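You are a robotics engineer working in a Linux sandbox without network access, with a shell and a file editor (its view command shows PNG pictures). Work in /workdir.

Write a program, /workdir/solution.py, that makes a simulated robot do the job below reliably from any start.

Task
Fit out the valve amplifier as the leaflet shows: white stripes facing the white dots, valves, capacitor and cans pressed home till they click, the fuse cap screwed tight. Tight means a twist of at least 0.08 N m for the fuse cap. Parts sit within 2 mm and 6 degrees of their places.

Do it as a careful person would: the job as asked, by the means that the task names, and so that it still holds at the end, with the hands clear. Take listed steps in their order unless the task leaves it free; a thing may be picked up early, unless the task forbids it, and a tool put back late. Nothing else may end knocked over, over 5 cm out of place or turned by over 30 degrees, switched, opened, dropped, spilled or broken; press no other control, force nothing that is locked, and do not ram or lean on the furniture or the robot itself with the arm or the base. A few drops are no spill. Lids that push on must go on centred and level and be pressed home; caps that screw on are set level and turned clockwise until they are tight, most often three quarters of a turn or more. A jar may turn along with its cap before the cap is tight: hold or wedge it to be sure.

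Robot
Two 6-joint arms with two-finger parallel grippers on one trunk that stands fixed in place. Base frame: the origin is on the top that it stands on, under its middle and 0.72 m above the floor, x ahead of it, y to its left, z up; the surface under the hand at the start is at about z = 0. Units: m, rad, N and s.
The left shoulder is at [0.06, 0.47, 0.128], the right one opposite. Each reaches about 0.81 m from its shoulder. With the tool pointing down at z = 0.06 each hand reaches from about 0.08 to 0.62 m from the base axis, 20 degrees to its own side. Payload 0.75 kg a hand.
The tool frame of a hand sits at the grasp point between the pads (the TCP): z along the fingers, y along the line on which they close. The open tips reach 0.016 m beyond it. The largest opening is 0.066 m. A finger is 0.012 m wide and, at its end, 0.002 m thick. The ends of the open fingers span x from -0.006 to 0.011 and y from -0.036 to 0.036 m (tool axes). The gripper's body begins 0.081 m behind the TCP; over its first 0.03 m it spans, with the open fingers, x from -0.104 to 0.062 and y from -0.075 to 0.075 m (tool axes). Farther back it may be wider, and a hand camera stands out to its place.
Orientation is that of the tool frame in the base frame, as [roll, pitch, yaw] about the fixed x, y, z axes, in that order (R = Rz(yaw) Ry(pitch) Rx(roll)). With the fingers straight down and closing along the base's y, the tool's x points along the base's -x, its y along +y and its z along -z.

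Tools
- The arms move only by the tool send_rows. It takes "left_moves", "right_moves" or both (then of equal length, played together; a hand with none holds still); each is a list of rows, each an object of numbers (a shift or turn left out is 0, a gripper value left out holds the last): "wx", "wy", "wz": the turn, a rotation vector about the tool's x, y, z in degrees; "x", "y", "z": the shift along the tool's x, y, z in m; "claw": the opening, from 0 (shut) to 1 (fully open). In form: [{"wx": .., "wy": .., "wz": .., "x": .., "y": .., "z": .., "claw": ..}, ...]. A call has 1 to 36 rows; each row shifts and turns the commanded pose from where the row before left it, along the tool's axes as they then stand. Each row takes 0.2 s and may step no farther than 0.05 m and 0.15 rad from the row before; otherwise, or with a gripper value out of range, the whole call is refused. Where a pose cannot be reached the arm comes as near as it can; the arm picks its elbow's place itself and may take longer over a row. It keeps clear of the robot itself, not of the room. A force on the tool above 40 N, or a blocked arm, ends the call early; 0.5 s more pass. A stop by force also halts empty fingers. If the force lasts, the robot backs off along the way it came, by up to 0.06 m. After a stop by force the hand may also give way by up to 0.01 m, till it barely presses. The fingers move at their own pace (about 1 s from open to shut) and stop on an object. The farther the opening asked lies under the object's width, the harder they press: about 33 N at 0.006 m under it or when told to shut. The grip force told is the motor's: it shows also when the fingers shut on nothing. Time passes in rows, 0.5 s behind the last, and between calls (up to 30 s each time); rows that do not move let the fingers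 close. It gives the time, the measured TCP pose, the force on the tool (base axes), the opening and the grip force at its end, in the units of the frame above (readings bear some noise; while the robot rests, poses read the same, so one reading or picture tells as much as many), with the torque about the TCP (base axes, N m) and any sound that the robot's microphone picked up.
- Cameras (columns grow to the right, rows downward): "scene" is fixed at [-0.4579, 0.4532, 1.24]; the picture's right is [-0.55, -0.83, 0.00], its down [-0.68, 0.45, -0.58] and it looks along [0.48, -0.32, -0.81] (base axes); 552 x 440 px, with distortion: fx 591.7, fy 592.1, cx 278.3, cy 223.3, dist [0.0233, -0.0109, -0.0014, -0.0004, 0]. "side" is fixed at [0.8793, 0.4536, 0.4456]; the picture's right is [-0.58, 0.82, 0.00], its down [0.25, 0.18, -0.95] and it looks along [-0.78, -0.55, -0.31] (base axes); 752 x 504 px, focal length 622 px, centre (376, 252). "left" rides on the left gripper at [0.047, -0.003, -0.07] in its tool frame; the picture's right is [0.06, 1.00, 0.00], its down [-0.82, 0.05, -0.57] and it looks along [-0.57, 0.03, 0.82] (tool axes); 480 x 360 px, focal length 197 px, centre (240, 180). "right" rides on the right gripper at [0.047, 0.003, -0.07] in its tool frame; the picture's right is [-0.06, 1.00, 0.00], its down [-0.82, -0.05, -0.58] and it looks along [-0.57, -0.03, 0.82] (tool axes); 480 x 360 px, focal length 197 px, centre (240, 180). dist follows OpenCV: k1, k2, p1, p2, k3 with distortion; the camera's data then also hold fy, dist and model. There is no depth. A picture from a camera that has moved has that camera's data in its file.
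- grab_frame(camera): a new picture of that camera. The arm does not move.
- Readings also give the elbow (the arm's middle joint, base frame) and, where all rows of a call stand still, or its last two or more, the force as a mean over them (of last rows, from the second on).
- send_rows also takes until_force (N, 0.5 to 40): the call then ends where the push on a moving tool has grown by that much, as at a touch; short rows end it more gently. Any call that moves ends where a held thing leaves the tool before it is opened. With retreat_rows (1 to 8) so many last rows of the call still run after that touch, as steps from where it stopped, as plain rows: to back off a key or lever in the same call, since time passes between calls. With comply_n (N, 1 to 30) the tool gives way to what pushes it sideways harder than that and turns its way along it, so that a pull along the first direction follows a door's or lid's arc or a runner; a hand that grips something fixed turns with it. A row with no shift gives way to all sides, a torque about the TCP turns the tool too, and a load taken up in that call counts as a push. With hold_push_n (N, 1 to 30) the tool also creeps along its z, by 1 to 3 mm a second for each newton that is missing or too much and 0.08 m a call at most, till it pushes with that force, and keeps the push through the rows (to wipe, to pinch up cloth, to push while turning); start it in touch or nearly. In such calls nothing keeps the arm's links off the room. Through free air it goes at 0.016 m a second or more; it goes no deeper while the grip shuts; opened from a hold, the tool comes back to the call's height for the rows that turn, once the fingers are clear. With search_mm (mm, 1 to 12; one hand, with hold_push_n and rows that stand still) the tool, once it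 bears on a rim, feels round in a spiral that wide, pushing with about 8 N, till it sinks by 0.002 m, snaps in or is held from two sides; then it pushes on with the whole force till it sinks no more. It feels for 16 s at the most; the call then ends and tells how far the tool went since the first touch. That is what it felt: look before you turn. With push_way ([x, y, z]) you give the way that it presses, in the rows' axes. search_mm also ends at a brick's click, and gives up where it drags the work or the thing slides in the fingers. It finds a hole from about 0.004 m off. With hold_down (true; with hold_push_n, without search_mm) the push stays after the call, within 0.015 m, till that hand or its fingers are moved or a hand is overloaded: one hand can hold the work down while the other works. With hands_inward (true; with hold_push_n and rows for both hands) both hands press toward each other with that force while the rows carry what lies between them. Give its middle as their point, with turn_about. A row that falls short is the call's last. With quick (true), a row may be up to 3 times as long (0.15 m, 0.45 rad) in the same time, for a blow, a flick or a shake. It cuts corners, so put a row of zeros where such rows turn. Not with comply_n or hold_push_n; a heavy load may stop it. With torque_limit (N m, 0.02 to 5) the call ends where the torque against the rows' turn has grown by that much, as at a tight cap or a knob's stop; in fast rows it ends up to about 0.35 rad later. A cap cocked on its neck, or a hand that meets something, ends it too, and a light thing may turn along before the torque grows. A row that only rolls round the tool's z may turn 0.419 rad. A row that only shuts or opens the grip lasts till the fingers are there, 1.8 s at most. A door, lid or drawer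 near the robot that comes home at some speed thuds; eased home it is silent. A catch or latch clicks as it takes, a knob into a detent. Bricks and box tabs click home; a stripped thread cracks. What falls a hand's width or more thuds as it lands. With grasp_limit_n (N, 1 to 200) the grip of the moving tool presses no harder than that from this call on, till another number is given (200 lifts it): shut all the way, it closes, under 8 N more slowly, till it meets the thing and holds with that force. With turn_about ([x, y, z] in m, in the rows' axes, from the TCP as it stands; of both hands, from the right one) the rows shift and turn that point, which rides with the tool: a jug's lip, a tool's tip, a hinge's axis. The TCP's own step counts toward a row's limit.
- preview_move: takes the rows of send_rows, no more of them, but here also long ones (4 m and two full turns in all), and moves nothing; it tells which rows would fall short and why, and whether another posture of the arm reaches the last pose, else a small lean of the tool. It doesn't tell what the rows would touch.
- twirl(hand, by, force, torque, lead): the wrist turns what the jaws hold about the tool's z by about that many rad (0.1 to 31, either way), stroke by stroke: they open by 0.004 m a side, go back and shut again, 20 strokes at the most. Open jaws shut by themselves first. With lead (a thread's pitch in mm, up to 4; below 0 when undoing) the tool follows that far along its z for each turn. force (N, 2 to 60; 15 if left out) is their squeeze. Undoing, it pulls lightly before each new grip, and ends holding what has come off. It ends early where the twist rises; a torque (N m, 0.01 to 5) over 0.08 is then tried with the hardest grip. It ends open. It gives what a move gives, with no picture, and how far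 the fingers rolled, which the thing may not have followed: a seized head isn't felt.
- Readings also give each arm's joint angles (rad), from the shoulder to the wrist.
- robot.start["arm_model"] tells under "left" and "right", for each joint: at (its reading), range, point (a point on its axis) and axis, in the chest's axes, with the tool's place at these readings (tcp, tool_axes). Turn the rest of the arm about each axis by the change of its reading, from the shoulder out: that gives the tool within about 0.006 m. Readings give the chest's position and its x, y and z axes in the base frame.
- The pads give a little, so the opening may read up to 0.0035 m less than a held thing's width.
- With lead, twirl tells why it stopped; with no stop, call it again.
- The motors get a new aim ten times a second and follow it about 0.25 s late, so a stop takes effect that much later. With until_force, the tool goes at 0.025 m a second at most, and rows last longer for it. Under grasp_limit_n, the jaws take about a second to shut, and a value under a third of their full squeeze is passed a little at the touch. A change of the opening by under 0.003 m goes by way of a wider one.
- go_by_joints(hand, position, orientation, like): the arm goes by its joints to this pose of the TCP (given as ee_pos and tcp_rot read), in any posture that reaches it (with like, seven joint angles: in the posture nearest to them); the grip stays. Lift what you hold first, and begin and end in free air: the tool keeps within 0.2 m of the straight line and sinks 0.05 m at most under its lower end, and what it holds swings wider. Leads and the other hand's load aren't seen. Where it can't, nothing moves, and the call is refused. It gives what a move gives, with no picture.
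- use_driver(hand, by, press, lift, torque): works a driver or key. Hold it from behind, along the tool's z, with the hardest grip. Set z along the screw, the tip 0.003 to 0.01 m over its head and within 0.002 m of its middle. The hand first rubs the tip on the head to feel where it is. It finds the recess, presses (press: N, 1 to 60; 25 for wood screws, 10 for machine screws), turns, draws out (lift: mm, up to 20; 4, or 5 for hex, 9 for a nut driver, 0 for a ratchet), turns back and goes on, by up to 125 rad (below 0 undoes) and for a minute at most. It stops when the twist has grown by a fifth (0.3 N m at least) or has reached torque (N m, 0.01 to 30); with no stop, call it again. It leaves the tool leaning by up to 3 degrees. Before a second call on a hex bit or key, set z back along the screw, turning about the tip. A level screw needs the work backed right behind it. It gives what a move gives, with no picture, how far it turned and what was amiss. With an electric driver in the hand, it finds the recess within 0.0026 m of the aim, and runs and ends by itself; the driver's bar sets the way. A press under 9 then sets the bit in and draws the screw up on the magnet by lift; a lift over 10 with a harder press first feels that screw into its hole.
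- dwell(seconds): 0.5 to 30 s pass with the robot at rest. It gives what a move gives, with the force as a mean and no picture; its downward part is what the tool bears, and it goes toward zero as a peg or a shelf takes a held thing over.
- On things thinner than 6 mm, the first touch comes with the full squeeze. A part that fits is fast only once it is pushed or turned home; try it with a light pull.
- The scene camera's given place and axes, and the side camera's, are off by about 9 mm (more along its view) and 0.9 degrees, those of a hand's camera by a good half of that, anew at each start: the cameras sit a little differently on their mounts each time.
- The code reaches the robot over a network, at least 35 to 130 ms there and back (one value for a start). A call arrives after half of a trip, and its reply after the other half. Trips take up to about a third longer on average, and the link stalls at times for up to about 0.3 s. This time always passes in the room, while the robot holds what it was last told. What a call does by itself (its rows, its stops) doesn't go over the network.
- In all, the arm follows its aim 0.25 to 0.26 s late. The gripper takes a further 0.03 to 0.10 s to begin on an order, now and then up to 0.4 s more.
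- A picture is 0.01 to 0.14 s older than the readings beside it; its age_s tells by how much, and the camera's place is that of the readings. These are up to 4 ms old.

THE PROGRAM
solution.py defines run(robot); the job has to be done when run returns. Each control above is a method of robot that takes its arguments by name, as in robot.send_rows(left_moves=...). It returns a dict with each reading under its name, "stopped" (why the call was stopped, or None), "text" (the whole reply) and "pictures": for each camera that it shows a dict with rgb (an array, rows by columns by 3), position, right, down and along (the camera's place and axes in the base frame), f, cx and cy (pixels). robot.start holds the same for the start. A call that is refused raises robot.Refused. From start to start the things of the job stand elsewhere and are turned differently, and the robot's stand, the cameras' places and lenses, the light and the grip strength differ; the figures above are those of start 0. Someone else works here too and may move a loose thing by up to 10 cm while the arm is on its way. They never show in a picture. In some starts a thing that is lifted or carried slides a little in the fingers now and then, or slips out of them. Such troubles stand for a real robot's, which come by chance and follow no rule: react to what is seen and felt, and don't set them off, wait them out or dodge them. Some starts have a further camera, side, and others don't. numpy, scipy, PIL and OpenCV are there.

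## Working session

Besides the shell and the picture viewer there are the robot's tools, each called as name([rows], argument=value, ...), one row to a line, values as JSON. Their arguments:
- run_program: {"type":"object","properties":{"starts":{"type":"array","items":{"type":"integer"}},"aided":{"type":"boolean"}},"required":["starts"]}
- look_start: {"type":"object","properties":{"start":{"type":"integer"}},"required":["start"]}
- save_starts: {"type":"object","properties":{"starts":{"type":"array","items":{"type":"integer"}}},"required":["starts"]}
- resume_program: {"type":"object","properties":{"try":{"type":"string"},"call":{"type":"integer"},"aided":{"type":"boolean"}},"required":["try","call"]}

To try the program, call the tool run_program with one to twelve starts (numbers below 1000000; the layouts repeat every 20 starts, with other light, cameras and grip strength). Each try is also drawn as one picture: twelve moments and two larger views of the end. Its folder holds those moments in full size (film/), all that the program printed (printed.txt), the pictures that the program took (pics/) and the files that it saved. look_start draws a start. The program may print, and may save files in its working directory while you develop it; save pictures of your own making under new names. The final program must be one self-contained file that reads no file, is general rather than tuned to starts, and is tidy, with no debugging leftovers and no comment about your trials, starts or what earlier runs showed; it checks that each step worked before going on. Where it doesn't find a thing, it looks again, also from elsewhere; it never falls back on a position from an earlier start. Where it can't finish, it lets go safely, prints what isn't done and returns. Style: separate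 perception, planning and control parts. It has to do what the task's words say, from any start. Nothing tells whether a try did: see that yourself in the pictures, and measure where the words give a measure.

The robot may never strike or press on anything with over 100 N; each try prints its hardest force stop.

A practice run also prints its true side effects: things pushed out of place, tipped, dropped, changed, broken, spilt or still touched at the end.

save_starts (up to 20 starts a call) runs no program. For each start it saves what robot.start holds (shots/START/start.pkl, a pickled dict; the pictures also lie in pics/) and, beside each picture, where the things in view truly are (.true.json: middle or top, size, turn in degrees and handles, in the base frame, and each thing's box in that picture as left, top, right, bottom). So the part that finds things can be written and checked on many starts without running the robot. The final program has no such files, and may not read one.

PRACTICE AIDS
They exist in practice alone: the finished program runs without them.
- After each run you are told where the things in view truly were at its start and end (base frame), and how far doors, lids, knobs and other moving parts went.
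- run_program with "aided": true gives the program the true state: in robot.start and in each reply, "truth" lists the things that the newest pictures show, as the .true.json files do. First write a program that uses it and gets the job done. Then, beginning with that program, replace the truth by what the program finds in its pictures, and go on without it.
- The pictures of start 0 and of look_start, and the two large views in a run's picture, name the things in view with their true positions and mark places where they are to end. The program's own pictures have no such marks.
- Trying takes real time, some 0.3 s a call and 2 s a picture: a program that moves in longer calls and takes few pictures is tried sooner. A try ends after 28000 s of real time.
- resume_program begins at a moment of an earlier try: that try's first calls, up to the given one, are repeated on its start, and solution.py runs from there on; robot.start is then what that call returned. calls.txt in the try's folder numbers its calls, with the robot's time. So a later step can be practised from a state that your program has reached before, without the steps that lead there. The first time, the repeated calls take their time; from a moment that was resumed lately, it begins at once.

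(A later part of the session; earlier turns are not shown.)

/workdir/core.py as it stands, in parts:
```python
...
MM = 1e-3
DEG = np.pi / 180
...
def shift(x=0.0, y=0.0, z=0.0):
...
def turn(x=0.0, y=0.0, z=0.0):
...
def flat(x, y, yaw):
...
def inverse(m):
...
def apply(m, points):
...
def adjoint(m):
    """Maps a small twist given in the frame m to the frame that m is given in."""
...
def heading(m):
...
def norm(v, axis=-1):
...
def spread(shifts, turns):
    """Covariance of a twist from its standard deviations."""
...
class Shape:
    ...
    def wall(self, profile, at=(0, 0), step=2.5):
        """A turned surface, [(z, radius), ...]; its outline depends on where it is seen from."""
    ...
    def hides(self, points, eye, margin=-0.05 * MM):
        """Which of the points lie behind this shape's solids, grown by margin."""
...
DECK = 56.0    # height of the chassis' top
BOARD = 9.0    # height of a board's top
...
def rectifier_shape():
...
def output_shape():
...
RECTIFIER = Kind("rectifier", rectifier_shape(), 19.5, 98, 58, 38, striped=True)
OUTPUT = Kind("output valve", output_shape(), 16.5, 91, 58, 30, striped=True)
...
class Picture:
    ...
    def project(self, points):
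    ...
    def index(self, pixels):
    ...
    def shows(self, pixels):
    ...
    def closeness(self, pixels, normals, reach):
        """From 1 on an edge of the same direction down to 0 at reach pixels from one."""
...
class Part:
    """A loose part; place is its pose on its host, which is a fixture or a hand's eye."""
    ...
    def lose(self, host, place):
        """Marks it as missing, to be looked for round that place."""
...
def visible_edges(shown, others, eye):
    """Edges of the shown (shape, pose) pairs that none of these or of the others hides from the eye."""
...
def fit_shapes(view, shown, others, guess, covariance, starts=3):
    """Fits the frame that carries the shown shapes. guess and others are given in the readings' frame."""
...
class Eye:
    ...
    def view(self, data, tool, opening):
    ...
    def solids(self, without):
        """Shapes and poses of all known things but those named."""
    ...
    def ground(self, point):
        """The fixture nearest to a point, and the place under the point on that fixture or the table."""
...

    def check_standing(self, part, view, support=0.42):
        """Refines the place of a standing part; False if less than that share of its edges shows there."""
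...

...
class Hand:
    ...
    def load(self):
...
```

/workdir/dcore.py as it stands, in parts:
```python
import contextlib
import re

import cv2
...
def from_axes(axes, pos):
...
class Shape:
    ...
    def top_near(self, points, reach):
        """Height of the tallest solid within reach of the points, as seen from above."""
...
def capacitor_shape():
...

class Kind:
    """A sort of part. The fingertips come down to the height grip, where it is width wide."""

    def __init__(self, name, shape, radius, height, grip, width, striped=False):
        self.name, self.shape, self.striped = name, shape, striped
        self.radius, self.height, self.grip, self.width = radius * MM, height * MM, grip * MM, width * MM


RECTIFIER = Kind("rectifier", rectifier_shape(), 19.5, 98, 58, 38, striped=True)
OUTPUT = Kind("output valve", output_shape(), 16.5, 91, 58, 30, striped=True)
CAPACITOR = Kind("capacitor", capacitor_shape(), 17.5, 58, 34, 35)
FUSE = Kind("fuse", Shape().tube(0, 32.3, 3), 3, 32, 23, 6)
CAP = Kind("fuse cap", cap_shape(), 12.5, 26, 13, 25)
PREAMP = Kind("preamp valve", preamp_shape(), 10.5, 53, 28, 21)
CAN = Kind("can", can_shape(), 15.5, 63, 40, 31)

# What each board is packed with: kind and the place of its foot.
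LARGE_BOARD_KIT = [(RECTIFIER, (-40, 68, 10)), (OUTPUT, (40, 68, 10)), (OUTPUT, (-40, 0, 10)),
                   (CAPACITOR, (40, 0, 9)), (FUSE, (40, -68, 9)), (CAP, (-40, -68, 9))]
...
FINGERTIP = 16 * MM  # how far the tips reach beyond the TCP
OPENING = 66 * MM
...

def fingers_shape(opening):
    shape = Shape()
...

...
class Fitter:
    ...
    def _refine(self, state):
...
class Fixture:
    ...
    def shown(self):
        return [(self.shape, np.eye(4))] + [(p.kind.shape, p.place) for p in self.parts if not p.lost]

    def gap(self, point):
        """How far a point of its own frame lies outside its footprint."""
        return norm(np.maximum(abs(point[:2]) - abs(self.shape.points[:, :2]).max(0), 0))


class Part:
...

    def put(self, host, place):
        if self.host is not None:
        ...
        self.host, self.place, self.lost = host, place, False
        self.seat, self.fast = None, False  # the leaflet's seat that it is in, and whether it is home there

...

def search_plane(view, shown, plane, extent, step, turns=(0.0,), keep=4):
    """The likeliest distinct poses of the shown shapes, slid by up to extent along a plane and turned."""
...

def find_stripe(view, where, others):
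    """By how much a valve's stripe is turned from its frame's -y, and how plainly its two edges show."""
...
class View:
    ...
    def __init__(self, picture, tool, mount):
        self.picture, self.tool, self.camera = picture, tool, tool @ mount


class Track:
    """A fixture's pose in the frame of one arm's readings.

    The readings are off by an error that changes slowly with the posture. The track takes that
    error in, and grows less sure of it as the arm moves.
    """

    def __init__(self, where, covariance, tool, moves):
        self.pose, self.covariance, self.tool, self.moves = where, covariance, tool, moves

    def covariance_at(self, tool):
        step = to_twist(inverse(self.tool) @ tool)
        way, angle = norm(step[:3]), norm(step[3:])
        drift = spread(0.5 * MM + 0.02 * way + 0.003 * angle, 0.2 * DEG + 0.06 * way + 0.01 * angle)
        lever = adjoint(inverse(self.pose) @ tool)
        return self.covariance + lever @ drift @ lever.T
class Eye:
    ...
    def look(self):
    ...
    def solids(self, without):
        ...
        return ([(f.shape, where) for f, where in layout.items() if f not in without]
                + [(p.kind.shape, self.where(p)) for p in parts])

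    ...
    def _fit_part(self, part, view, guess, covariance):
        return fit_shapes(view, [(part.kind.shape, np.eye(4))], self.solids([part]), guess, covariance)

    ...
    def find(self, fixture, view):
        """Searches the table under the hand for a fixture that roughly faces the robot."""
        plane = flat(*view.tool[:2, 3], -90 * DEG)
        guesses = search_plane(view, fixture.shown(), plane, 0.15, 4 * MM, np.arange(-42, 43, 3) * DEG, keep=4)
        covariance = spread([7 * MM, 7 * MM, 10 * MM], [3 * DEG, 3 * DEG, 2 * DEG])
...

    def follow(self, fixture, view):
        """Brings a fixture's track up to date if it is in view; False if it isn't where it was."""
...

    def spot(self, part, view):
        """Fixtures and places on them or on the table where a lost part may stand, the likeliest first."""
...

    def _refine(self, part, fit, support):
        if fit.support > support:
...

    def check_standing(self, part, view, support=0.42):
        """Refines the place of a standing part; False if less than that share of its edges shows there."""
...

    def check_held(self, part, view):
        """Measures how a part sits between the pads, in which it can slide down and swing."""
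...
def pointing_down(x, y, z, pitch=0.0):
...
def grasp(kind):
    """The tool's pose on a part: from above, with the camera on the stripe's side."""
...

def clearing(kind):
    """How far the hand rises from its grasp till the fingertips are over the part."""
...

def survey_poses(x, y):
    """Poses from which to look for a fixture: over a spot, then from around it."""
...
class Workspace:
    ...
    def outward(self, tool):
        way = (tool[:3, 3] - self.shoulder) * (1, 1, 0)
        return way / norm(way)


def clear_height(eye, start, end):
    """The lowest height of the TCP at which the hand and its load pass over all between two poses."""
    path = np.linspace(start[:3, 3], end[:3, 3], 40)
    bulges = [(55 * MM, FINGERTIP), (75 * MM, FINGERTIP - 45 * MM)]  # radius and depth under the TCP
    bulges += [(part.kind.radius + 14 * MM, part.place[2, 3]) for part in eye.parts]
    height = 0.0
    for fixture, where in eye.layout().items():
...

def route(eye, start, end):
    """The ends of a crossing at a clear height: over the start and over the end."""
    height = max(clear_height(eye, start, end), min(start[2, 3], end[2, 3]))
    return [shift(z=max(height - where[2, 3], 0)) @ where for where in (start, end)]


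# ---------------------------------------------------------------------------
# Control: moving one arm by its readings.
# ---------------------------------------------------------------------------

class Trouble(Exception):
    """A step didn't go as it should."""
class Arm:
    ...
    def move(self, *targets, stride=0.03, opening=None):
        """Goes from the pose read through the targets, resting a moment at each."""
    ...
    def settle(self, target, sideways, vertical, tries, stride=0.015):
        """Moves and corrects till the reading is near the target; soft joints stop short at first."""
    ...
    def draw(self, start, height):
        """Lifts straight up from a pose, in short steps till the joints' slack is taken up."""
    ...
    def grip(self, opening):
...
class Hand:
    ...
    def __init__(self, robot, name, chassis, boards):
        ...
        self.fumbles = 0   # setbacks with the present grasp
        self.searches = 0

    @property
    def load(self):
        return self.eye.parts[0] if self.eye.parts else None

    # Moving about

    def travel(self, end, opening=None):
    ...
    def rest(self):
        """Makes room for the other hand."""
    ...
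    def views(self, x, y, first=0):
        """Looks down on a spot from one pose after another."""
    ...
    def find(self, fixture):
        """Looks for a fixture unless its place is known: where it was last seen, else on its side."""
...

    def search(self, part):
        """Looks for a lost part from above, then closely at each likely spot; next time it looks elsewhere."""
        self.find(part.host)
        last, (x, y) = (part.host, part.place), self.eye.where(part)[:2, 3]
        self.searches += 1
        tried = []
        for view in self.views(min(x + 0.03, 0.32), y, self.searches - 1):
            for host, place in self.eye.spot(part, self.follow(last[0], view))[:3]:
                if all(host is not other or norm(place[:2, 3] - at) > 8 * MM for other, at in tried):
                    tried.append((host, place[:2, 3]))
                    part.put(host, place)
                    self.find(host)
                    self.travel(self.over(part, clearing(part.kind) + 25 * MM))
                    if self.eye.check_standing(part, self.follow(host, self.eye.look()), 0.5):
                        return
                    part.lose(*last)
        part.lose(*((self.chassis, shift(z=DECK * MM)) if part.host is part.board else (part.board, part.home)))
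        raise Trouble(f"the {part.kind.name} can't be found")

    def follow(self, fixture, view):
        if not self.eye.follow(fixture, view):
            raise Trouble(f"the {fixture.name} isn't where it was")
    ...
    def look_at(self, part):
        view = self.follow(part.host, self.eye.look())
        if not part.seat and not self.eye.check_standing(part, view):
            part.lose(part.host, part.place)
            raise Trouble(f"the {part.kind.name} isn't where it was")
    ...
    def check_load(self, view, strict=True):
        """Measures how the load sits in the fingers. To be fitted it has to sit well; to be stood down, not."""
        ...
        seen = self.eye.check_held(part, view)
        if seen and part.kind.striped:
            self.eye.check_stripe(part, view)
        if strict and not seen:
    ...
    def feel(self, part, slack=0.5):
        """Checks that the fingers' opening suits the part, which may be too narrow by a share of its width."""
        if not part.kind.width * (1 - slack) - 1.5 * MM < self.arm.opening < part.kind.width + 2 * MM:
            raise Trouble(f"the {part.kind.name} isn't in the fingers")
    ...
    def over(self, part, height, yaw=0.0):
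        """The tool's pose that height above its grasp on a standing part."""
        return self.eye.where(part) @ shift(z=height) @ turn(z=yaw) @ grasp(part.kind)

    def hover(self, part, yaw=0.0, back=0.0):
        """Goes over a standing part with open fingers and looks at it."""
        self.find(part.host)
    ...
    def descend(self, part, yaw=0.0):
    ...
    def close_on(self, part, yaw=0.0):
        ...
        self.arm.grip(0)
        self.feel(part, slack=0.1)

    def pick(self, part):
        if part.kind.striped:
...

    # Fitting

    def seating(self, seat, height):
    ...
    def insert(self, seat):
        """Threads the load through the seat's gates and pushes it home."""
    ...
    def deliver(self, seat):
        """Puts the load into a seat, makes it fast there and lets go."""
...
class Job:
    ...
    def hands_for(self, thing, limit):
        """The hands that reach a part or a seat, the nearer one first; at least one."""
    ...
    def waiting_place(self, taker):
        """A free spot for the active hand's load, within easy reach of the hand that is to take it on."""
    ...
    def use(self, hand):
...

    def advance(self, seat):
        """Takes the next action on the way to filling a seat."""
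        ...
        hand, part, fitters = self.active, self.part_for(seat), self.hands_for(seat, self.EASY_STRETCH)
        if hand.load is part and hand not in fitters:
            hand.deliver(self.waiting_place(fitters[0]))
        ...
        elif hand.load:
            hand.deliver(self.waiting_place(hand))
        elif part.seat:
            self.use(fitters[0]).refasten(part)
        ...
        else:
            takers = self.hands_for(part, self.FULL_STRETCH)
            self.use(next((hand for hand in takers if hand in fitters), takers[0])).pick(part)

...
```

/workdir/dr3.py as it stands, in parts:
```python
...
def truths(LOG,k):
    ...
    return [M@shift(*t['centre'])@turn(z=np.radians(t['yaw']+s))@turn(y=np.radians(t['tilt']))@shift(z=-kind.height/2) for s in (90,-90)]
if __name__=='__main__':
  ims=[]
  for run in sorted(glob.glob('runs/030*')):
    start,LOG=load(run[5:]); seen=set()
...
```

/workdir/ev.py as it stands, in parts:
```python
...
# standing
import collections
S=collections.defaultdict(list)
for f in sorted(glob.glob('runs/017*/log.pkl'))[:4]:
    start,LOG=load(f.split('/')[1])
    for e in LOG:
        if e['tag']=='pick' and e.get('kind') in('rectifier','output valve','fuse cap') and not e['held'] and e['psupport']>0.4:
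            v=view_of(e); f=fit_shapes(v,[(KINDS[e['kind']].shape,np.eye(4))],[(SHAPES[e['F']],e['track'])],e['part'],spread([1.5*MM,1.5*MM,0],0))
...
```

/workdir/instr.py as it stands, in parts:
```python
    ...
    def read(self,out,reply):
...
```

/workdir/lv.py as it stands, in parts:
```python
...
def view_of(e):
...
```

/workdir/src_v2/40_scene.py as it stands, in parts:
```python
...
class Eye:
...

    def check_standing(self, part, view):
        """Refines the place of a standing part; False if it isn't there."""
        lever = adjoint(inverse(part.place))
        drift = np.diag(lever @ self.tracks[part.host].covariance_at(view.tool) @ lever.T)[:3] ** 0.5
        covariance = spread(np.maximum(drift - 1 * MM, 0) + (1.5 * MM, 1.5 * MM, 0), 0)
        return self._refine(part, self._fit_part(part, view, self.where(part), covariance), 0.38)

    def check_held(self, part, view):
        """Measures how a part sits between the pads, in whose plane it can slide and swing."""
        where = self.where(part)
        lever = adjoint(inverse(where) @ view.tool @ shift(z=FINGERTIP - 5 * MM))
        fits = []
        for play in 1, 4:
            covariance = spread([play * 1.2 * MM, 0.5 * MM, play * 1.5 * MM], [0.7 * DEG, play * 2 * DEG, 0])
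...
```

View /workdir/v/a.png

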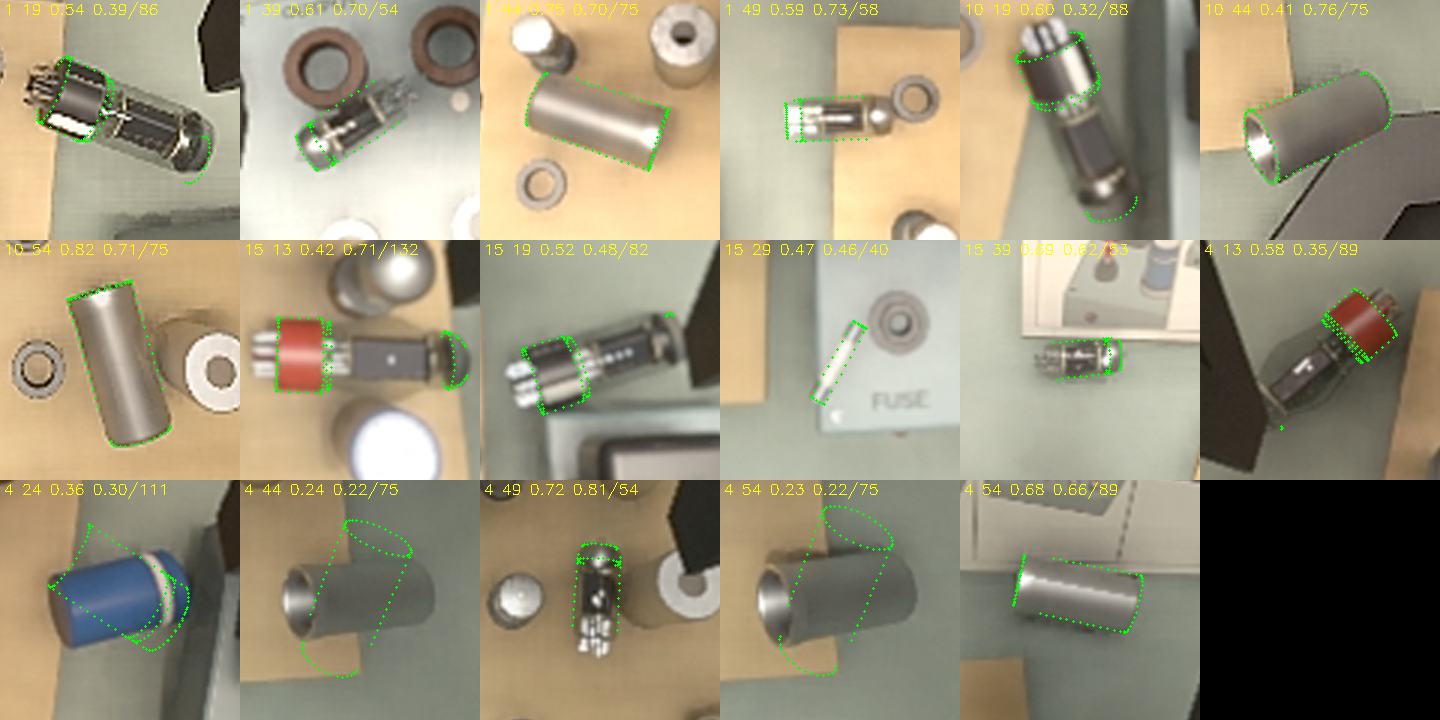

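```bash
cd /workdir && cat > ly1.py <<'EOF'
import sys,glob,copy
from dr3 import *
from sp import world
SIDE={k:k.shape for k in KINDS.values()}
SIDE[RECTIFIER]=rectifier_shape().wall([(46,10.2),(79,10.2)]).wall([(1,10.2),(11,10.2)])
SIDE[OUTPUT]=output_shape().wall([(46,10.2),(76,10.2)]).wall([(1,10.2),(11,10.2)]).wall([(36,15),(78,15)],step=5)
def lie(kind): return shift(z=kind.radius)@turn(y=90*DEG)@shift(z=-kind.height/2)
def search2(view,shown,plane,extent,step,turns,keep,allowed):
    picture, to_camera = view.picture, inverse(view.camera) @ plane
    eye = inverse(to_camera)[:3, 3]
    grid = lambda ticks: np.array([(x, y, 0.0) for x in ticks for y in ticks])
    offsets, tiles = grid((np.arange(16) - 7.5) * step), int(np.ceil(extent / (16 * step) - 0.5))
    blur = 2 + step * picture.focal[0] / norm(eye)
    found = []
    for centre in grid(np.arange(-tiles, tiles + 1) * 16 * step):
        places=(centre+offsets); places=places[allowed(apply(plane,places))]
        if not len(places): continue
        for angle in turns:
            points, tangents = visible_edges(shown, [], apply(turn(z=-angle),eye - centre))
            n = 1 + len(points) // 130
            where = to_camera @ flat(*centre[:2], angle)
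            seen = apply(where, points[::n])
            normals = picture.normals(seen, tangents[::n] @ where[:3, :3].T)
            seen = seen + ((places-centre) @ to_camera[:3, :3].T)[:, None]
            pixels = picture.project(seen)
            merit = ((picture.closeness(pixels, normals, blur) - 0.25) * picture.shows(pixels)).mean(1)
            found.append((merit.max(), *places[merit.argmax()][:2], angle))
    best = []
    for m, x, y, angle in sorted(found, reverse=True):
        if len(best) < keep and all(np.hypot(x - a, y - b) > 5 * step or np.cos(angle-c)<0.7 for a, b, c in best):
            best.append((x, y, angle))
    return [plane @ flat(*place) for place in best]
def blank(eye,view):
    pts,_=visible_edges(eye.solids([]),[],view.camera[:3,3]); px=view.picture.project(apply(inverse(view.camera),pts))
    m=np.zeros(view.picture.blocked.shape,np.uint8); m[view.picture.index(px)]=1
    view.picture.blocked|=cv2.dilate(m,cv2.getStructuringElement(cv2.MORPH_ELLIPSE,(5,5)))>0
def spot(eye,part,view):
    layout,kind,last=eye.layout(),part.kind,eye.where(part)
    table=layout[part.host]@shift(*part.place[:2,3]); others=eye.solids([part]); cam=view.camera[:3,3]
    blank(eye,view); found=[]
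    for level in BOARD/2,DECK:
        ch=eye.fixtures[0]
        def allowed(p):
            p=p+(0,0,kind.radius); ok=np.ones(len(p),bool)
            for s,w in others: ok&=~s.hides(apply(inverse(w),p),apply(inverse(w),cam))
            q=apply(inverse(layout[ch]),p)
            return ok&((abs(q[:,:2])<(0.158,0.078)).all(1)==(level==DECK))
        for lying in 0,1:
            shape,posture,turns=(SIDE[kind],lie(kind),np.arange(0,360,10)*DEG) if lying else (kind.shape,np.eye(4),[0.0])
            for g in search2(view,[(shape,posture)],table@shift(z=level*MM),0.13,2.5*MM,turns,8,allowed):
                host,place=eye.ground(g[:3,3]); g=layout[host]@place@turn(z=heading(inverse(layout[host])@g))@posture
                if lying:
                    lever=adjoint(shift(z=kind.height/2)); cov=lever@spread([3*MM,3*MM,3*MM],[5*DEG,8*DEG,0])@lever.T
                else: cov=spread([4*MM,4*MM,0],0)
                f=fit_shapes(view,[(shape,np.eye(4))],others,g,cov,1)
                if f.count>15: found.append(((f.support-0.35)*f.count,f.support,f.count,lying,f.pose))
    return sorted(found,key=lambda x:-x[0])
def cases():
    for run in sorted(glob.glob('runs/030*')):
        start,LOG=load(run[5:]); gone=[]
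        for k,e in enumerate(LOG):
            if 'drop' not in e: continue
            M,ts=truths(LOG,k); v=view_of(e); kind=KINDS[e['drop']]
            eye,ch,b=world(e); F={f.name:f for f in eye.fixtures}
            for f in eye.fixtures: f.parts=[]; f.pose=e['layout'][f.name]
            for n,h,p in e['standing']:
                q=Part(KINDS[n],F[h],(0,0,0)); q.place=p
            part=Part(kind,ch,(0,0,0)); part.lose(*eye.ground(e['last']))
            known=[eye.where(q)[:2,3] for f in eye.fixtures for q in f.parts if not q.lost]
            cs=[(apply(M,t['centre']),t['tilt']) for t in ts if NAMES[t['name']] is kind]
            cs=[c for c in cs if min(norm(c[0][:2]-q) for q in known)>0.012] if known else cs
            yield run[14:],k,v,eye,part,cs
if __name__=='__main__':
    for i,(run,k,v,eye,part,cs) in enumerate(cases()):
        if i%2!=int(sys.argv[1]): continue
        kind=part.kind; t=time.time()
        vis=[c for c in cs if v.picture.shows(v.picture.project(apply(inverse(v.camera),c[0])))]
        R=spot(eye,part,v)
        good=[any(norm((apply(r[4],(0,0,kind.height/2))-c[0])[:2])<0.012 and r[3]==(c[1]>30) for c in cs) for r in R]
        fmt=lambda r:'%s%4.1f %.2f/%3d'%('SL'[r[3]],*r[:3])
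        print('%2s %2d %-12s tilts %-9s'%(run,k,kind.name,[c[1] for c in vis]),'rank',good.index(True) if any(good) else '-',fmt(R[good.index(True)]) if any(good) else ' '*14,'| false',fmt(R[good.index(False)]),'%.0fs'%(time.time()-t))
EOF
python3 ly1.py 0 > v/o0.txt & python3 ly1.py 1 > v/o1.txt; wait; sort -k3,3 -k1,1n -k2,2n v/o0.txt v/o1.txt
```

```text
Still running in the background as job /tmp/bash_jobs.1000/b1c27450233e (pid 8637).
```

```bash
cat /tmp/bash_jobs.1000/b1c27450233e/stdout /tmp/bash_jobs.1000/b1c27450233e/stderr | cut -c1-120
```

```text
 1 44 can          tilts [90]      rank 0 L32.6 0.75/ 82 | false L18.0 0.56/ 85 19s
 1 45 can          tilts []        rank 1 L23.2 0.88/ 44 | false L27.8 0.82/ 59 20s
 1 54 can          tilts [90]      rank 0 L35.9 0.77/ 85 | false L31.0 0.68/ 94 18s
 1 55 can          tilts [90]      rank 0 L29.4 0.71/ 81 | false L27.3 0.64/ 94 19s
 4 44 can          tilts [114]     rank 0 L21.0 0.58/ 90 | false L18.1 0.78/ 42 22s
 4 45 can          tilts [114]     rank 0 L28.9 0.68/ 89 | false L17.9 0.76/ 44 21s
 4 54 can          tilts [113, 90] rank 2 L22.3 0.66/ 72 | false L31.1 0.68/ 93 19s
 4 55 can          tilts [113, 90] rank 4 L22.8 0.59/ 94 | false L31.1 0.68/ 93 15s
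10 44 can          tilts [107]     rank 1 L19.3 0.59/ 81 | false L20.2 0.62/ 74 22s
10 45 can          tilts [107]     rank 0 L28.2 0.83/ 59 | false L27.4 0.77/ 66 18s
10 54 can          tilts [106, 90] rank 1 L34.5 0.86/ 67 | false L34.7 0.72/ 93 19s
10 55 can          tilts [106, 90] rank 0 L39.7 0.82/ 84 | false L33.4 0.91/ 60 20s
15 55 can          tilts [0]       rank -                | false L 5.4 0.48/ 41 21s
15 56 can          tilts [0]       rank -                | false L22.7 0.67/ 72 18s
 1 24 capacitor    tilts [20]      rank 0 S36.1 0.77/ 86 | false L24.0 0.51/151 29s
 1 25 capacitor    tilts [20]      rank 7 S17.3 0.53/ 94 | false S23.8 0.54/124 27s
 4 24 capacitor    tilts [101]     rank 0 L44.6 0.79/101 | false S18.2 0.57/ 82 31s
 4 25 capacitor    tilts [101]     rank 0 L31.6 0.63/112 | false S28.6 0.58/122 30s
10 24 capacitor    tilts [0]       rank 0 S41.1 0.70/116 | false L23.4 0.58/101 26s
10 25 capacitor    tilts [0]       rank 0 S23.4 0.59/ 97 | false L 4.3 0.54/ 23 23s
15 24 capacitor    tilts [0]       rank 17 S-0.3 0.35/ 66 | false S28.5 0.60/113 22s
15 25 capacitor    tilts [0]       rank 0 S32.0 0.57/144 | false L29.9 0.55/148 25s
 1 29 fuse         tilts [0]       rank -                | false S17.2 0.78/ 40 17s
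 1 30 fuse         tilts [0]       rank -                | false L18.2 0.87/ 35 15s
 1 34 fuse cap     tilts [0]       rank 0 S23.2 0.87/ 45 | false L16.3 0.68/ 49 20s
 1 35 fuse cap     tilts [0]       rank 0 S26.0 0.84/ 53 | false L23.9 0.79/ 54 17s
 4 29 fuse         tilts [0]       rank 0 S21.7 0.92/ 38 | false L15.4 0.74/ 40 18s
 4 30 fuse         tilts [0]       rank 0 S21.1 0.88/ 40 | false L19.2 0.88/ 36 19s
 4 34 fuse cap     tilts [0]       rank 1 S14.2 0.88/ 27 | false L14.4 0.62/ 53 18s
 4 35 fuse cap     tilts [0]       rank 0 S26.2 0.84/ 53 | false L21.0 0.93/ 36 20s
10 29 fuse         tilts [0]       rank 0 S20.6 0.89/ 38 | false L18.2 0.81/ 40 18s
10 30 fuse         tilts [0]       rank 0 S17.6 0.79/ 40 | false L16.8 0.77/ 40 17s
10 34 fuse cap     tilts [0]       rank 0 S12.9 0.83/ 27 | false L10.5 0.65/ 35 15s
10 35 fuse cap     tilts [0]       rank 0 S24.3 0.82/ 52 | false L15.6 0.70/ 44 16s
15 29 fuse         tilts [90]      rank 12 L 7.1 0.64/ 25 | false L11.9 0.71/ 33 13s
15 30 fuse         tilts [90]      rank -                | false L17.3 0.80/ 38 12s
15 34 fuse cap     tilts [0]       rank 4 S14.2 0.88/ 27 | false L16.0 0.65/ 54 17s
15 35 fuse cap     tilts [0]       rank 0 S23.0 0.84/ 47 | false L15.7 0.63/ 55 18s
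 1 19 output valve tilts [100]     rank 0 L47.4 0.74/120 | false S33.1 0.78/ 77 27s
 1 20 output valve tilts [100]     rank 0 L43.4 0.63/155 | false S21.4 0.61/ 84 27s
 4 19 output valve tilts [0]       rank 0 S12.0 0.77/ 29 | false L 8.3 0.43/ 98 27s
 4 20 output valve tilts [0]       rank 0 S17.6 0.79/ 40 | false L 8.0 0.45/ 82 28s
10 19 output valve tilts [100]     rank 0 L40.6 0.64/138 | false S 8.0 0.63/ 29 24s
10 20 output valve tilts [100]     rank 0 L32.9 0.61/129 | false L18.3 0.53/100 26s
15 19 output valve tilts [91]      rank 1 L22.1 0.54/117 | false L43.3 0.64/147 27s
15 20 output valve tilts [91]      rank 0 L49.8 0.68/153 | false L43.8 0.65/146 26s
 1 39 preamp valve tilts [90]      rank 0 L14.2 0.66/ 46 | false L13.6 0.72/ 37 21s
 1 40 preamp valve tilts []        rank -                | false L12.5 0.61/ 48 20s
 1 49 preamp valve tilts [90, 89]  rank -                | false L19.5 0.69/ 58 21s
 1 50 preamp valve tilts [90, 89]  rank 1 L20.6 0.75/ 51 | false S22.7 0.74/ 58 20s
 4 39 preamp valve tilts [0]       rank 0 S 7.2 0.47/ 58 | false L 3.1 0.50/ 20 21s
 4 40 preamp valve tilts [0]       rank 0 S23.9 0.80/ 53 | false L 8.4 0.53/ 46 20s
 4 49 preamp valve tilts [0, 90]   rank 0 S17.6 0.77/ 42 | false S13.3 0.59/ 55 18s
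 4 50 preamp valve tilts [0, 90]   rank 3 L13.6 0.61/ 53 | false L18.0 0.70/ 51 20s
10 39 preamp valve tilts [180]     rank -                | false L14.1 0.75/ 35 17s
10 40 preamp valve tilts [180]     rank 1 L11.0 0.66/ 36 | false S13.5 0.71/ 37 20s
10 49 preamp valve tilts [180, 0]  rank 2 S 5.3 0.58/ 23 | false L10.4 0.74/ 27 18s
10 50 preamp valve tilts [180, 0]  rank -                | false L 9.4 0.62/ 35 18s
15 39 preamp valve tilts [90]      rank -                | false L11.0 0.58/ 48 17s
15 40 preamp valve tilts [90]      rank -                | false L10.6 0.67/ 33 19s
15 50 preamp valve tilts [90, 0]   rank 0 S17.7 0.70/ 50 | false L12.4 0.75/ 31 16s
15 51 preamp valve tilts [90, 0]   rank 0 S21.3 0.82/ 45 | false L 6.7 0.68/ 20 18s
 1 13 rectifier    tilts [0]       rank 0 S18.6 0.66/ 60 | false L16.5 0.52/ 98 29s
 1 14 rectifier    tilts [0]       rank 0 S33.2 0.76/ 82 | false L19.9 0.87/ 38 30s
 4 13 rectifier    tilts [88]      rank 0 L25.4 0.54/136 | false L23.0 0.67/ 72 23s
 4 14 rectifier    tilts []        rank 1 L11.2 0.66/ 36 | false L12.4 0.87/ 24 22s
10 13 rectifier    tilts [0]       rank 0 S10.8 0.92/ 19 | false S 3.8 0.40/ 75 24s
10 14 rectifier    tilts [0]       rank -                | false S14.7 0.63/ 52 24s
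15 13 rectifier    tilts [87]      rank 0 L51.9 0.73/138 | false L38.3 0.71/107 27s
15 14 rectifier    tilts [87]      rank 0 L54.8 0.71/154 | false L19.1 0.53/105 26s
```

```bash
cd /workdir && python3 - <<'EOF'
def edit(p,*pairs):
    s=open(p).read()
    for a,b in pairs:
        if isinstance(a,tuple):
            i=s.index(a[0]); j=s.index(a[1],i) if a[1] else len(s); s=s[:i]+b+s[j:]
        else:
            assert s.count(a)==1,(p,a,s.count(a)); s=s.replace(a,b)
    open(p,'w').write(s)

edit('src/10_geometry.py',('import contextlib\nimport re\n','import collections\nimport contextlib\nimport copy\nimport itertools\nimport re\n'))

edit('src/25_models.py',
(('class Kind:','FUSE = Kind'),'''class Kind:
    """A sort of part. The fingertips come down to the height grip, where it is width wide.

    flanks are further outlines, (from, to, radius), that show when it lies on its side.
    """

    def __init__(self, name, shape, radius, height, grip, width, striped=False, flanks=()):
        self.name, self.shape, self.striped = name, shape, striped
        self.radius, self.height, self.grip, self.width = radius * MM, height * MM, grip * MM, width * MM
        self.side_shape = copy.deepcopy(shape)
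        for z0, z1, r in flanks:
            self.side_shape.wall([(z0, r), (z1, r)])


RECTIFIER = Kind("rectifier", rectifier_shape(), 19.5, 98, 58, 38, True, [(1, 11, 10.2), (46, 79, 10.2)])
OUTPUT = Kind("output valve", output_shape(), 16.5, 91, 58, 30, True, [(1, 11, 10.2), (46, 76, 10.2), (36, 78, 15)])
CAPACITOR = Kind("capacitor", capacitor_shape(), 17.5, 58, 34, 35)
'''),
('''def fingers_shape(opening):''','''def hand_bulges(opening):
    """Lowest points and radii of upright cylinders that enclose the hand (tool axes)."""
    half = opening / MM / 2
    finger = [(4, half, 16, 6), (0, half + 4, -12, 12), (0, half + 9, -40, 19), (0, 55, -81, 25)]
    return np.array([(-82, 0, -81, 25), (52, 0, -78, 14)]
                    + [(x, side * y, z, r) for x, y, z, r in finger for side in (1, -1)]) * MM


def fingers_shape(opening):'''))

edit('src/40_scene.py',
('[(p.kind.shape, p.place) for p in self.parts if not p.lost]','[(p.shape, p.place) for p in self.parts if not p.lost]'),
('''    def gap(self, point):
        """How far a point of its own frame lies outside its footprint."""
        return norm(np.maximum(abs(point[:2]) - abs(self.shape.points[:, :2]).max(0), 0))
''','''    def gap(self, points):
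        """How far points of its own frame lie outside its footprint."""
        return norm(np.maximum(abs(points[..., :2]) - abs(self.shape.points[:, :2]).max(0), 0))
'''),
('''    def put(self, host, place):''','''    @property
    def shape(self):
        return self.kind.side_shape if self.fallen else self.kind.shape

    def put(self, host, place, fallen=False):'''),
('''        self.seat, self.fast = None, False  #''','''        self.fallen = fallen                # whether it lies on its side or has been picked up so
        self.seat, self.fast = None, False  #'''),
(('def search_plane(','def find_stripe'),'''def search_plane(view, shown, plane, extent, step, turns, keep, allowed=None):
    """The likeliest distinct poses of the shown shapes, slid by up to extent along a plane and turned.

    allowed tells which of some points on the plane are worth trying.
    """
    picture, to_camera = view.picture, inverse(view.camera) @ plane
    eye = inverse(to_camera)[:3, 3]
    grid = lambda ticks: np.array([(x, y, 0.0) for x in ticks for y in ticks])
    tile, tiles = grid((np.arange(16) - 7.5) * step), int(np.ceil(extent / (16 * step) - 0.5))
    blur = 2 + step * picture.focal[0] / norm(eye)
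    found = []
    for centre in grid(np.arange(-tiles, tiles + 1) * 16 * step):
        offsets = tile[allowed(apply(plane, centre + tile))] if allowed else tile
        if not len(offsets):
            continue
        for quarter, angles in itertools.groupby(turns, lambda angle: round(angle / (90 * DEG))):
            points, tangents = visible_edges(shown, [], apply(turn(z=-quarter * 90 * DEG), eye - centre))
            n = 1 + len(points) // 130
            for angle in angles:
                where = to_camera @ flat(*centre[:2], angle)
                seen = apply(where, points[::n])
                normals = picture.normals(seen, tangents[::n] @ where[:3, :3].T)
                pixels = picture.project(seen + (offsets @ to_camera[:3, :3].T)[:, None])
                merit = ((picture.closeness(pixels, normals, blur) - 0.25) * picture.shows(pixels)).mean(1)
                found.append((merit.max(), *(centre + offsets[merit.argmax()])[:2], angle))
    best = []
    for _, x, y, angle in sorted(found, reverse=True):
        if len(best) < keep and all(np.hypot(x - a, y - b) > 5 * step or np.cos(angle - c) < 0 for a, b, c in best):
            best.append((x, y, angle))
    return [plane @ flat(*place) for place in best]


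'''),
('''        self.picture, self.tool, self.camera = picture, tool, tool @ mount
''','''        self.picture, self.tool, self.camera = picture, tool, tool @ mount

    def blank(self, things):
        """Blocks out the edges of known things, (shape, pose) pairs, so that they pass for nothing else."""
        points, tangents = visible_edges(things, [], self.camera[:3, 3])
        ends = apply(inverse(self.camera), np.stack([points - 2.5 * MM * tangents, points + 2.5 * MM * tangents], 1))
        lines = np.rint(self.picture.project(ends[ends[..., 2].min(1) > 20 * MM])).astype(np.int32)
        self.picture.blocked |= cv2.polylines(np.zeros(self.picture.blocked.shape, np.uint8), lines, False, 1, 3) > 0


Sighting = collections.namedtuple("Sighting", "evidence support middle host place fallen")


def loose_spread(kind, play, tilt):
    """Covariance of a part's twist where it may be off by play and tilted about its middle."""
    lever = adjoint(shift(z=kind.height / 2))
    return lever @ spread(play, [tilt, tilt, 0]) @ lever.T
'''),
('[(p.kind.shape, self.where(p)) for p in parts]','[(p.shape, self.where(p)) for p in parts]'),
('[(part.kind.shape, np.eye(4))], self.solids([part]), guess, covariance)','[(part.shape, np.eye(4))], self.solids([part]), guess, covariance)'),
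('np.arange(-42, 43, 3) * DEG, keep=4)','np.arange(-42, 43, 3) * DEG, 4)'),
(('    def spot(self','    def _refine(self, part'),'''    def _guesses(self, part, view, shown, turns, extent):
        """Frames on the fixtures or the table, near a lost part's last place, in which the shown shapes may be."""
        layout, known, chassis = self.layout(), self.solids([part]), self.fixtures[0]
        for level in BOARD / 2, DECK:
            def in_sight(points):
                hidden = [shape.hides(apply(inverse(where) @ shift(z=part.kind.radius), points),
                                      apply(inverse(where), view.camera[:3, 3])) for shape, where in known]
                on_deck = chassis.gap(apply(inverse(layout[chassis]), points)) == 0
                return ~np.any(hidden, 0) & (on_deck == (level == DECK))

            plane = layout[part.host] @ shift(*part.place[:2, 3], level * MM)
            for guess in search_plane(view, shown, plane, extent, 2.5 * MM, turns, 8, in_sight):
                host, place = self.ground(guess[:3, 3])
                yield host, layout[host] @ place @ turn(z=heading(inverse(layout[host]) @ guess))

    def spot(self, part, view, extent):
        """Where a lost part may stand or lie within extent of its last place, the likeliest sighting first."""
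        kind, known, last = part.kind, self.solids([part]), self.where(part)[:3, 3]
        lying = shift(z=kind.radius) @ turn(y=90 * DEG) @ shift(z=-kind.height / 2)
        postures = [(False, kind.shape, np.eye(4), [0], spread([4 * MM, 4 * MM, 0], 0)),
                    (True, kind.side_shape, lying, np.arange(0, 360, 10) * DEG, loose_spread(kind, 3 * MM, 7 * DEG))]
        view.blank(known)
        found = []
        for fallen, shape, posture, turns, covariance in postures:
            for host, guess in self._guesses(part, view, [(shape, posture)], turns, extent):
                fit = fit_shapes(view, [(shape, np.eye(4))], known, guess @ posture, covariance, starts=1)
                middle, to_host = apply(fit.pose, (0, 0, kind.height / 2)), inverse(self.layout()[host])
                near = norm((middle - last)[:2]) < extent + 10 * MM and apply(to_host, middle)[1] < host.room
                if near and fit.count > 15 and fit.support > 0.45:
                    evidence = (fit.support - 0.35) * fit.count
                    found.append(Sighting(evidence, fit.support, middle, host, to_host @ fit.pose, fallen))
        return sorted(found, key=lambda sighting: -sighting.evidence)

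'''),
(('    def check_standing(self','    def check_held(self'),'''    def check_standing(self, part, view):
        """Refines the place of a standing part; False if it doesn't show there."""
        lever = adjoint(inverse(part.place))
        drift = np.diag(lever @ self.tracks[part.host].covariance_at(view.tool) @ lever.T)[:3] ** 0.5
        covariance = spread(np.maximum(drift - 1 * MM, 0) + (1.5 * MM, 1.5 * MM, 0), 0)
        return self._refine(part, self._fit_part(part, view, self.where(part), covariance), 0.42)

    def check_loose(self, part, view, play=3 * MM):
        """Refines the pose of a part that stands on nothing; False if it doesn't show there."""
        covariance = loose_spread(part.kind, play, 3 * DEG)
        return self._refine(part, self._fit_part(part, view, self.where(part), covariance), 0.42)

'''))

edit('src/50_plan.py',
(('def clearing(kind)','def survey_poses'),'''def grasp_across(kind, where):
    """The tool's pose on a part that lies at where: from above, near its foot and with the camera on that side."""
    x, y, z = apply(where, (0, 0, kind.height / 4 - 3 * MM))
    depth = min(kind.radius + 2 * MM, 7 * MM)  # of the fingertips under the part's axis
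    return shift(x, y, z + FINGERTIP - depth) @ turn(z=np.arctan2(where[1, 2], where[0, 2])) @ turn(y=np.pi)


def meeting_poses(side):
    """For passing a part in mid-air: the giver's tool, and how the taker's tool is turned on the part."""
    return shift(0.26, 0, 0.22) @ turn(z=-side * 90 * DEG) @ pointing_down(0, 0, 0, -45 * DEG), side * 130 * DEG


def clearing(kind):
    """How far the hand rises from its grasp till the fingertips are over the part."""
    return kind.height - kind.grip + 14 * MM


def headroom(eye, tool, opening, part):
    """How far the hand could sink from a pose before it meets a known thing other than that part."""
    room = np.inf
    for *at, radius in hand_bulges(opening):
        point = apply(tool, [at])
        for shape, where in eye.solids([part]):
            if top := shape.top_near(apply(inverse(where), point), radius):
                room = min(room, point[0, 2] - where[2, 3] - top)
    return room


def free_yaw(eye, part):
    """The least turn of the grasp that keeps the open hand off the things round a standing part."""
    tool = lambda yaw: eye.where(part) @ turn(z=yaw) @ grasp(part.kind)
    room = lambda yaw: min(headroom(eye, tool(yaw), part.kind.width + 20 * MM, part), 0)
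    return max(np.array([0, -35, 35, -70, 70]) * DEG, key=room)


def close_look(eye, part):
    """A pose from which to look closely at the spot where a lost part may be."""
    x, y, z = eye.where(part)[:3, 3]
    tool = pointing_down(x + 20 * MM, y, z + part.kind.height + FINGERTIP + 25 * MM)
    return shift(z=max(20 * MM - headroom(eye, tool, OPENING + 20 * MM, part), 0)) @ tool


'''),
('''        return way / norm(way)
''','''        return way / norm(way)

    def twist(self, tool):
        """How far the wrist is turned from its middle, where the camera is on the shoulder's side."""
        x, y, _ = self.outward(tool)
        return heading(turn(z=-np.arctan2(y, x)) @ tool @ turn(y=np.pi))
'''),
('''    bulges += [(part.kind.radius + 14 * MM, part.place[2, 3]) for part in eye.parts]
''','''    bulges += [(part.kind.height, 45 * MM) if part.fallen else (part.kind.radius + 14 * MM, part.place[2, 3])
               for part in eye.parts]
'''),
(('def route(eye',None),'''def route(eye, start, end):
    """The way across at a clear height, from over the start to over the end."""
    height = max(clear_height(eye, start, end), min(start[2, 3], end[2, 3]))
    first, last = (shift(z=max(height - where[2, 3], 0)) @ where for where in (start, end))
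    twist = eye.arm.workspace.twist
    if abs(twist(first) - twist(last)) > 160 * DEG:  # the shortest turn may lead into the wrist's stop
        return [first, first @ turn(z=twist(first)), last]
    return [first, last]


'''))

edit('src/70_hand.py',
('''        self.searches = 0
''','''        self.searches = 0
        self.origin = None  # where the tool was when it picked up a fallen part
'''),
(('    def search(self','    def follow(self'),'''    def search(self, part):
        """Looks for a lost part from above, then closely at each likely spot; next time it looks elsewhere."""
        self.find(part.host)
        last, (x, y) = (part.host, part.place), self.eye.where(part)[:2, 3]
        self.searches += 1
        tried = []
        for view in self.views(min(x + 0.03, 0.32), y, self.searches - 1):
            for hint in self.eye.spot(part, self.follow(part.host, view), 0.13)[:3]:
                if all(norm((hint.middle - other)[:2]) > 12 * MM for other in tried):
                    tried.append(hint.middle)
                    part.lose(*self.eye.ground(hint.middle))
                    self.find(part.host)
                    self.travel(close_look(self.eye, part), OPENING)
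                    for sighting in self.eye.spot(part, self.follow(part.host, self.eye.look()), 15 * MM)[:1]:
                        if sighting.support > 0.55:
                            return part.put(sighting.host, sighting.place, sighting.fallen)
                    part.lose(*last)
        part.lose(*((self.chassis, shift(z=DECK * MM)) if part.host is part.board else (part.board, part.home)))
        raise Trouble(f"the {part.kind.name} can't be found")

'''),
('''        if not part.seat and not self.eye.check_standing(part, view):
''','''        check = self.eye.check_loose if part.fallen else self.eye.check_standing
        if not part.seat and not check(part, view):
'''),
('''        if seen and part.kind.striped:
''','''        if seen and part.kind.striped and not part.fallen:
'''),
('< part.kind.width + 2 * MM:','< 2 * part.kind.radius + 2 * MM:'),
('''        """The tool's pose that height above its grasp on a standing part."""
''','''        """The tool's pose that height above its grasp on a part."""
        if part.fallen:
            return shift(z=height) @ grasp_across(part.kind, self.eye.where(part))
'''),
('Goes over a standing part with open','Goes over a part with open'),
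('''        self.feel(part, slack=0.1)

    def pick''','''        self.feel(part, slack=0.2 if part.fallen else 0.1)

    def pick'''),
('''    # Fitting
''','''    # Standing a fallen part up again

    def gather(self, part):
        """Picks up a part that lies on its side."""
        if headroom(self.eye, self.over(part, 0), part.kind.width + 18 * MM, part) < -3 * MM:
            raise Trouble(f"the {part.kind.name} lies where the hand has no room")
        self.hover(part)
        self.descend(part)
        self.close_on(part)
        self.origin = self.over(part, 0)
        part.put(self.eye, inverse(self.origin) @ self.eye.where(part), fallen=True)
        self.fumbles = 0
        self.arm.draw(self.origin, 50 * MM)
        self.check_load(self.eye.look())

    def lay_back(self):
        """Lays a fallen part down where it was picked up."""
        self.travel(shift(z=40 * MM) @ self.origin)
        self.arm.settle(shift(z=2 * MM) @ self.origin, 3 * MM, 3 * MM, 3)
        self.load.lose(*self.eye.ground(self.origin[:3, 3]))
        self.back_off()

    def back_off(self):
        self.arm.grip(self.arm.opening + 20 * MM)
        self.arm.move(self.arm.tool @ shift(z=-70 * MM), stride=0.015)

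    def offer(self):
        """Holds a fallen part out. Returns its place on the chassis' frame, turned for the other hand's grasp."""
        tool, yaw = meeting_poses(self.side)
        self.travel(tool)
        self.check_load(self.eye.look())
        where, across = self.eye.where(self.load), self.arm.tool[:3, 1]
        where = from_axes([across, np.cross(where[:3, 2], across), where[:3, 2]], where[:3, 3])
        return inverse(self.eye.layout()[self.chassis]) @ where @ turn(z=yaw)

    def accept(self, part):
        """Takes a part by its top out of the other hand."""
        self.travel(self.over(part, clearing(part.kind) + 25 * MM), OPENING)
        for height, play in (clearing(part.kind), 8 * MM), (4 * MM, 3 * MM), (0, 2 * MM):
            if not self.eye.check_loose(part, self.eye.look(), play):
                raise Trouble(f"the {part.kind.name} doesn't show in the other hand")
            self.arm.settle(self.over(part, height), 1.5 * MM, 2 * MM, 4)
        self.arm.grip(0)
        self.feel(part, slack=0.15)
        part.put(self.eye, inverse(grasp(part.kind)))
        self.fumbles = self.FUMBLES  # to be stood down and taken anew

    # Fitting
'''))

edit('src/80_job.py',
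('''    def advance(self, seat):''','''    def hand_over(self):
        """Passes a fallen part from the active hand to the other, which gets it the right way up."""
        giver, part = self.active, self.active.load
        taker = next(hand for hand in self.hands if hand is not giver)
        offered, held = giver.offer(), part.place
        part.put(self.chassis, offered)
        try:
            taker.accept(part)
        except Trouble:
            part.put(giver.eye, held, fallen=True)
            taker.back_off()
            taker.rest()
            raise
        try:
            giver.back_off()
            giver.rest()
        finally:
            self.active = taker

    def stand_down(self, taker):
        if self.active.load.fallen:
            self.active.lay_back()
        else:
            self.active.deliver(self.waiting_place(taker))

    def advance(self, seat):'''),
(('        if hand.load is part and hand not in fitters:','        elif part.seat:'),'''        good_hold = hand.load is part and hand.fumbles < hand.FUMBLES
        if good_hold and part.fallen:
            self.hand_over()
        elif good_hold and hand in fitters:
            hand.deliver(seat)
        elif hand.load:
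            self.stand_down(hand if hand in fitters else fitters[0])
'''),
('''        else:
            takers =''','''        elif part.fallen:
            self.use(self.hands_for(part, 0)[0]).gather(part)
        else:
            takers ='''),
('''                    hand.deliver(self.waiting_place(hand))
                return''','''                    self.stand_down(hand)
                return'''))
EOF
tail -c 300 src/50_plan.py; tail -c 200 src_v4/50_plan.py | cat -A | tail -4; ./build.sh; python3 - <<'EOF'
import sys; sys.path.insert(0,'/workdir')
from dcore import *
for side in 1,-1:
    tool,yaw=meeting_poses(side); print(side,'giver axes x,y,z',np.round(tool[:3,:3].T,2).tolist())
    top=-tool[:3,0]; across=tool[:3,1]
    w=from_axes([across,np.cross(top,across),top],tool[:3,3])@turn(z=yaw)@grasp(CAN)
    print('   taker axes',np.round(w[:3,:3].T,2).tolist(),np.round(w[:3,3],3), 'camera side . giver z',w[:3,0]@tool[:3,2])
EOF
```

```text
(shift(z=max(height - where[2, 3], 0)) @ where for where in (start, end))
    twist = eye.arm.workspace.twist
    if abs(twist(first) - twist(last)) > 160 * DEG:  # the shortest turn may lead into the wrist's stop
        return [first, first @ turn(z=twist(first)), last]
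    return [first, last]


    height = max(clear_height(eye, start, end), min(start[2, 3], end[2, 3]))$
    return [shift(z=max(height - where[2, 3], 0)) @ where for where in (start, end)]$
$
$
1 giver axes x,y,z [[-0.0, 0.71, -0.71], [1.0, 0.0, 0.0], [0.0, -0.71, -0.71]]
   taker axes [[0.77, 0.45, 0.45], [0.64, -0.54, -0.54], [-0.0, 0.71, -0.71]] [ 0.258 -0.041  0.259] camera side . giver z -0.6427876096865393
-1 giver axes x,y,z [[-0.0, -0.71, -0.71], [-1.0, 0.0, 0.0], [0.0, 0.71, -0.71]]
   taker axes [[0.77, -0.45, 0.45], [-0.64, -0.54, 0.54], [-0.0, -0.71, -0.71]] [0.258 0.041 0.259] camera side . giver z -0.6427876096865393
```

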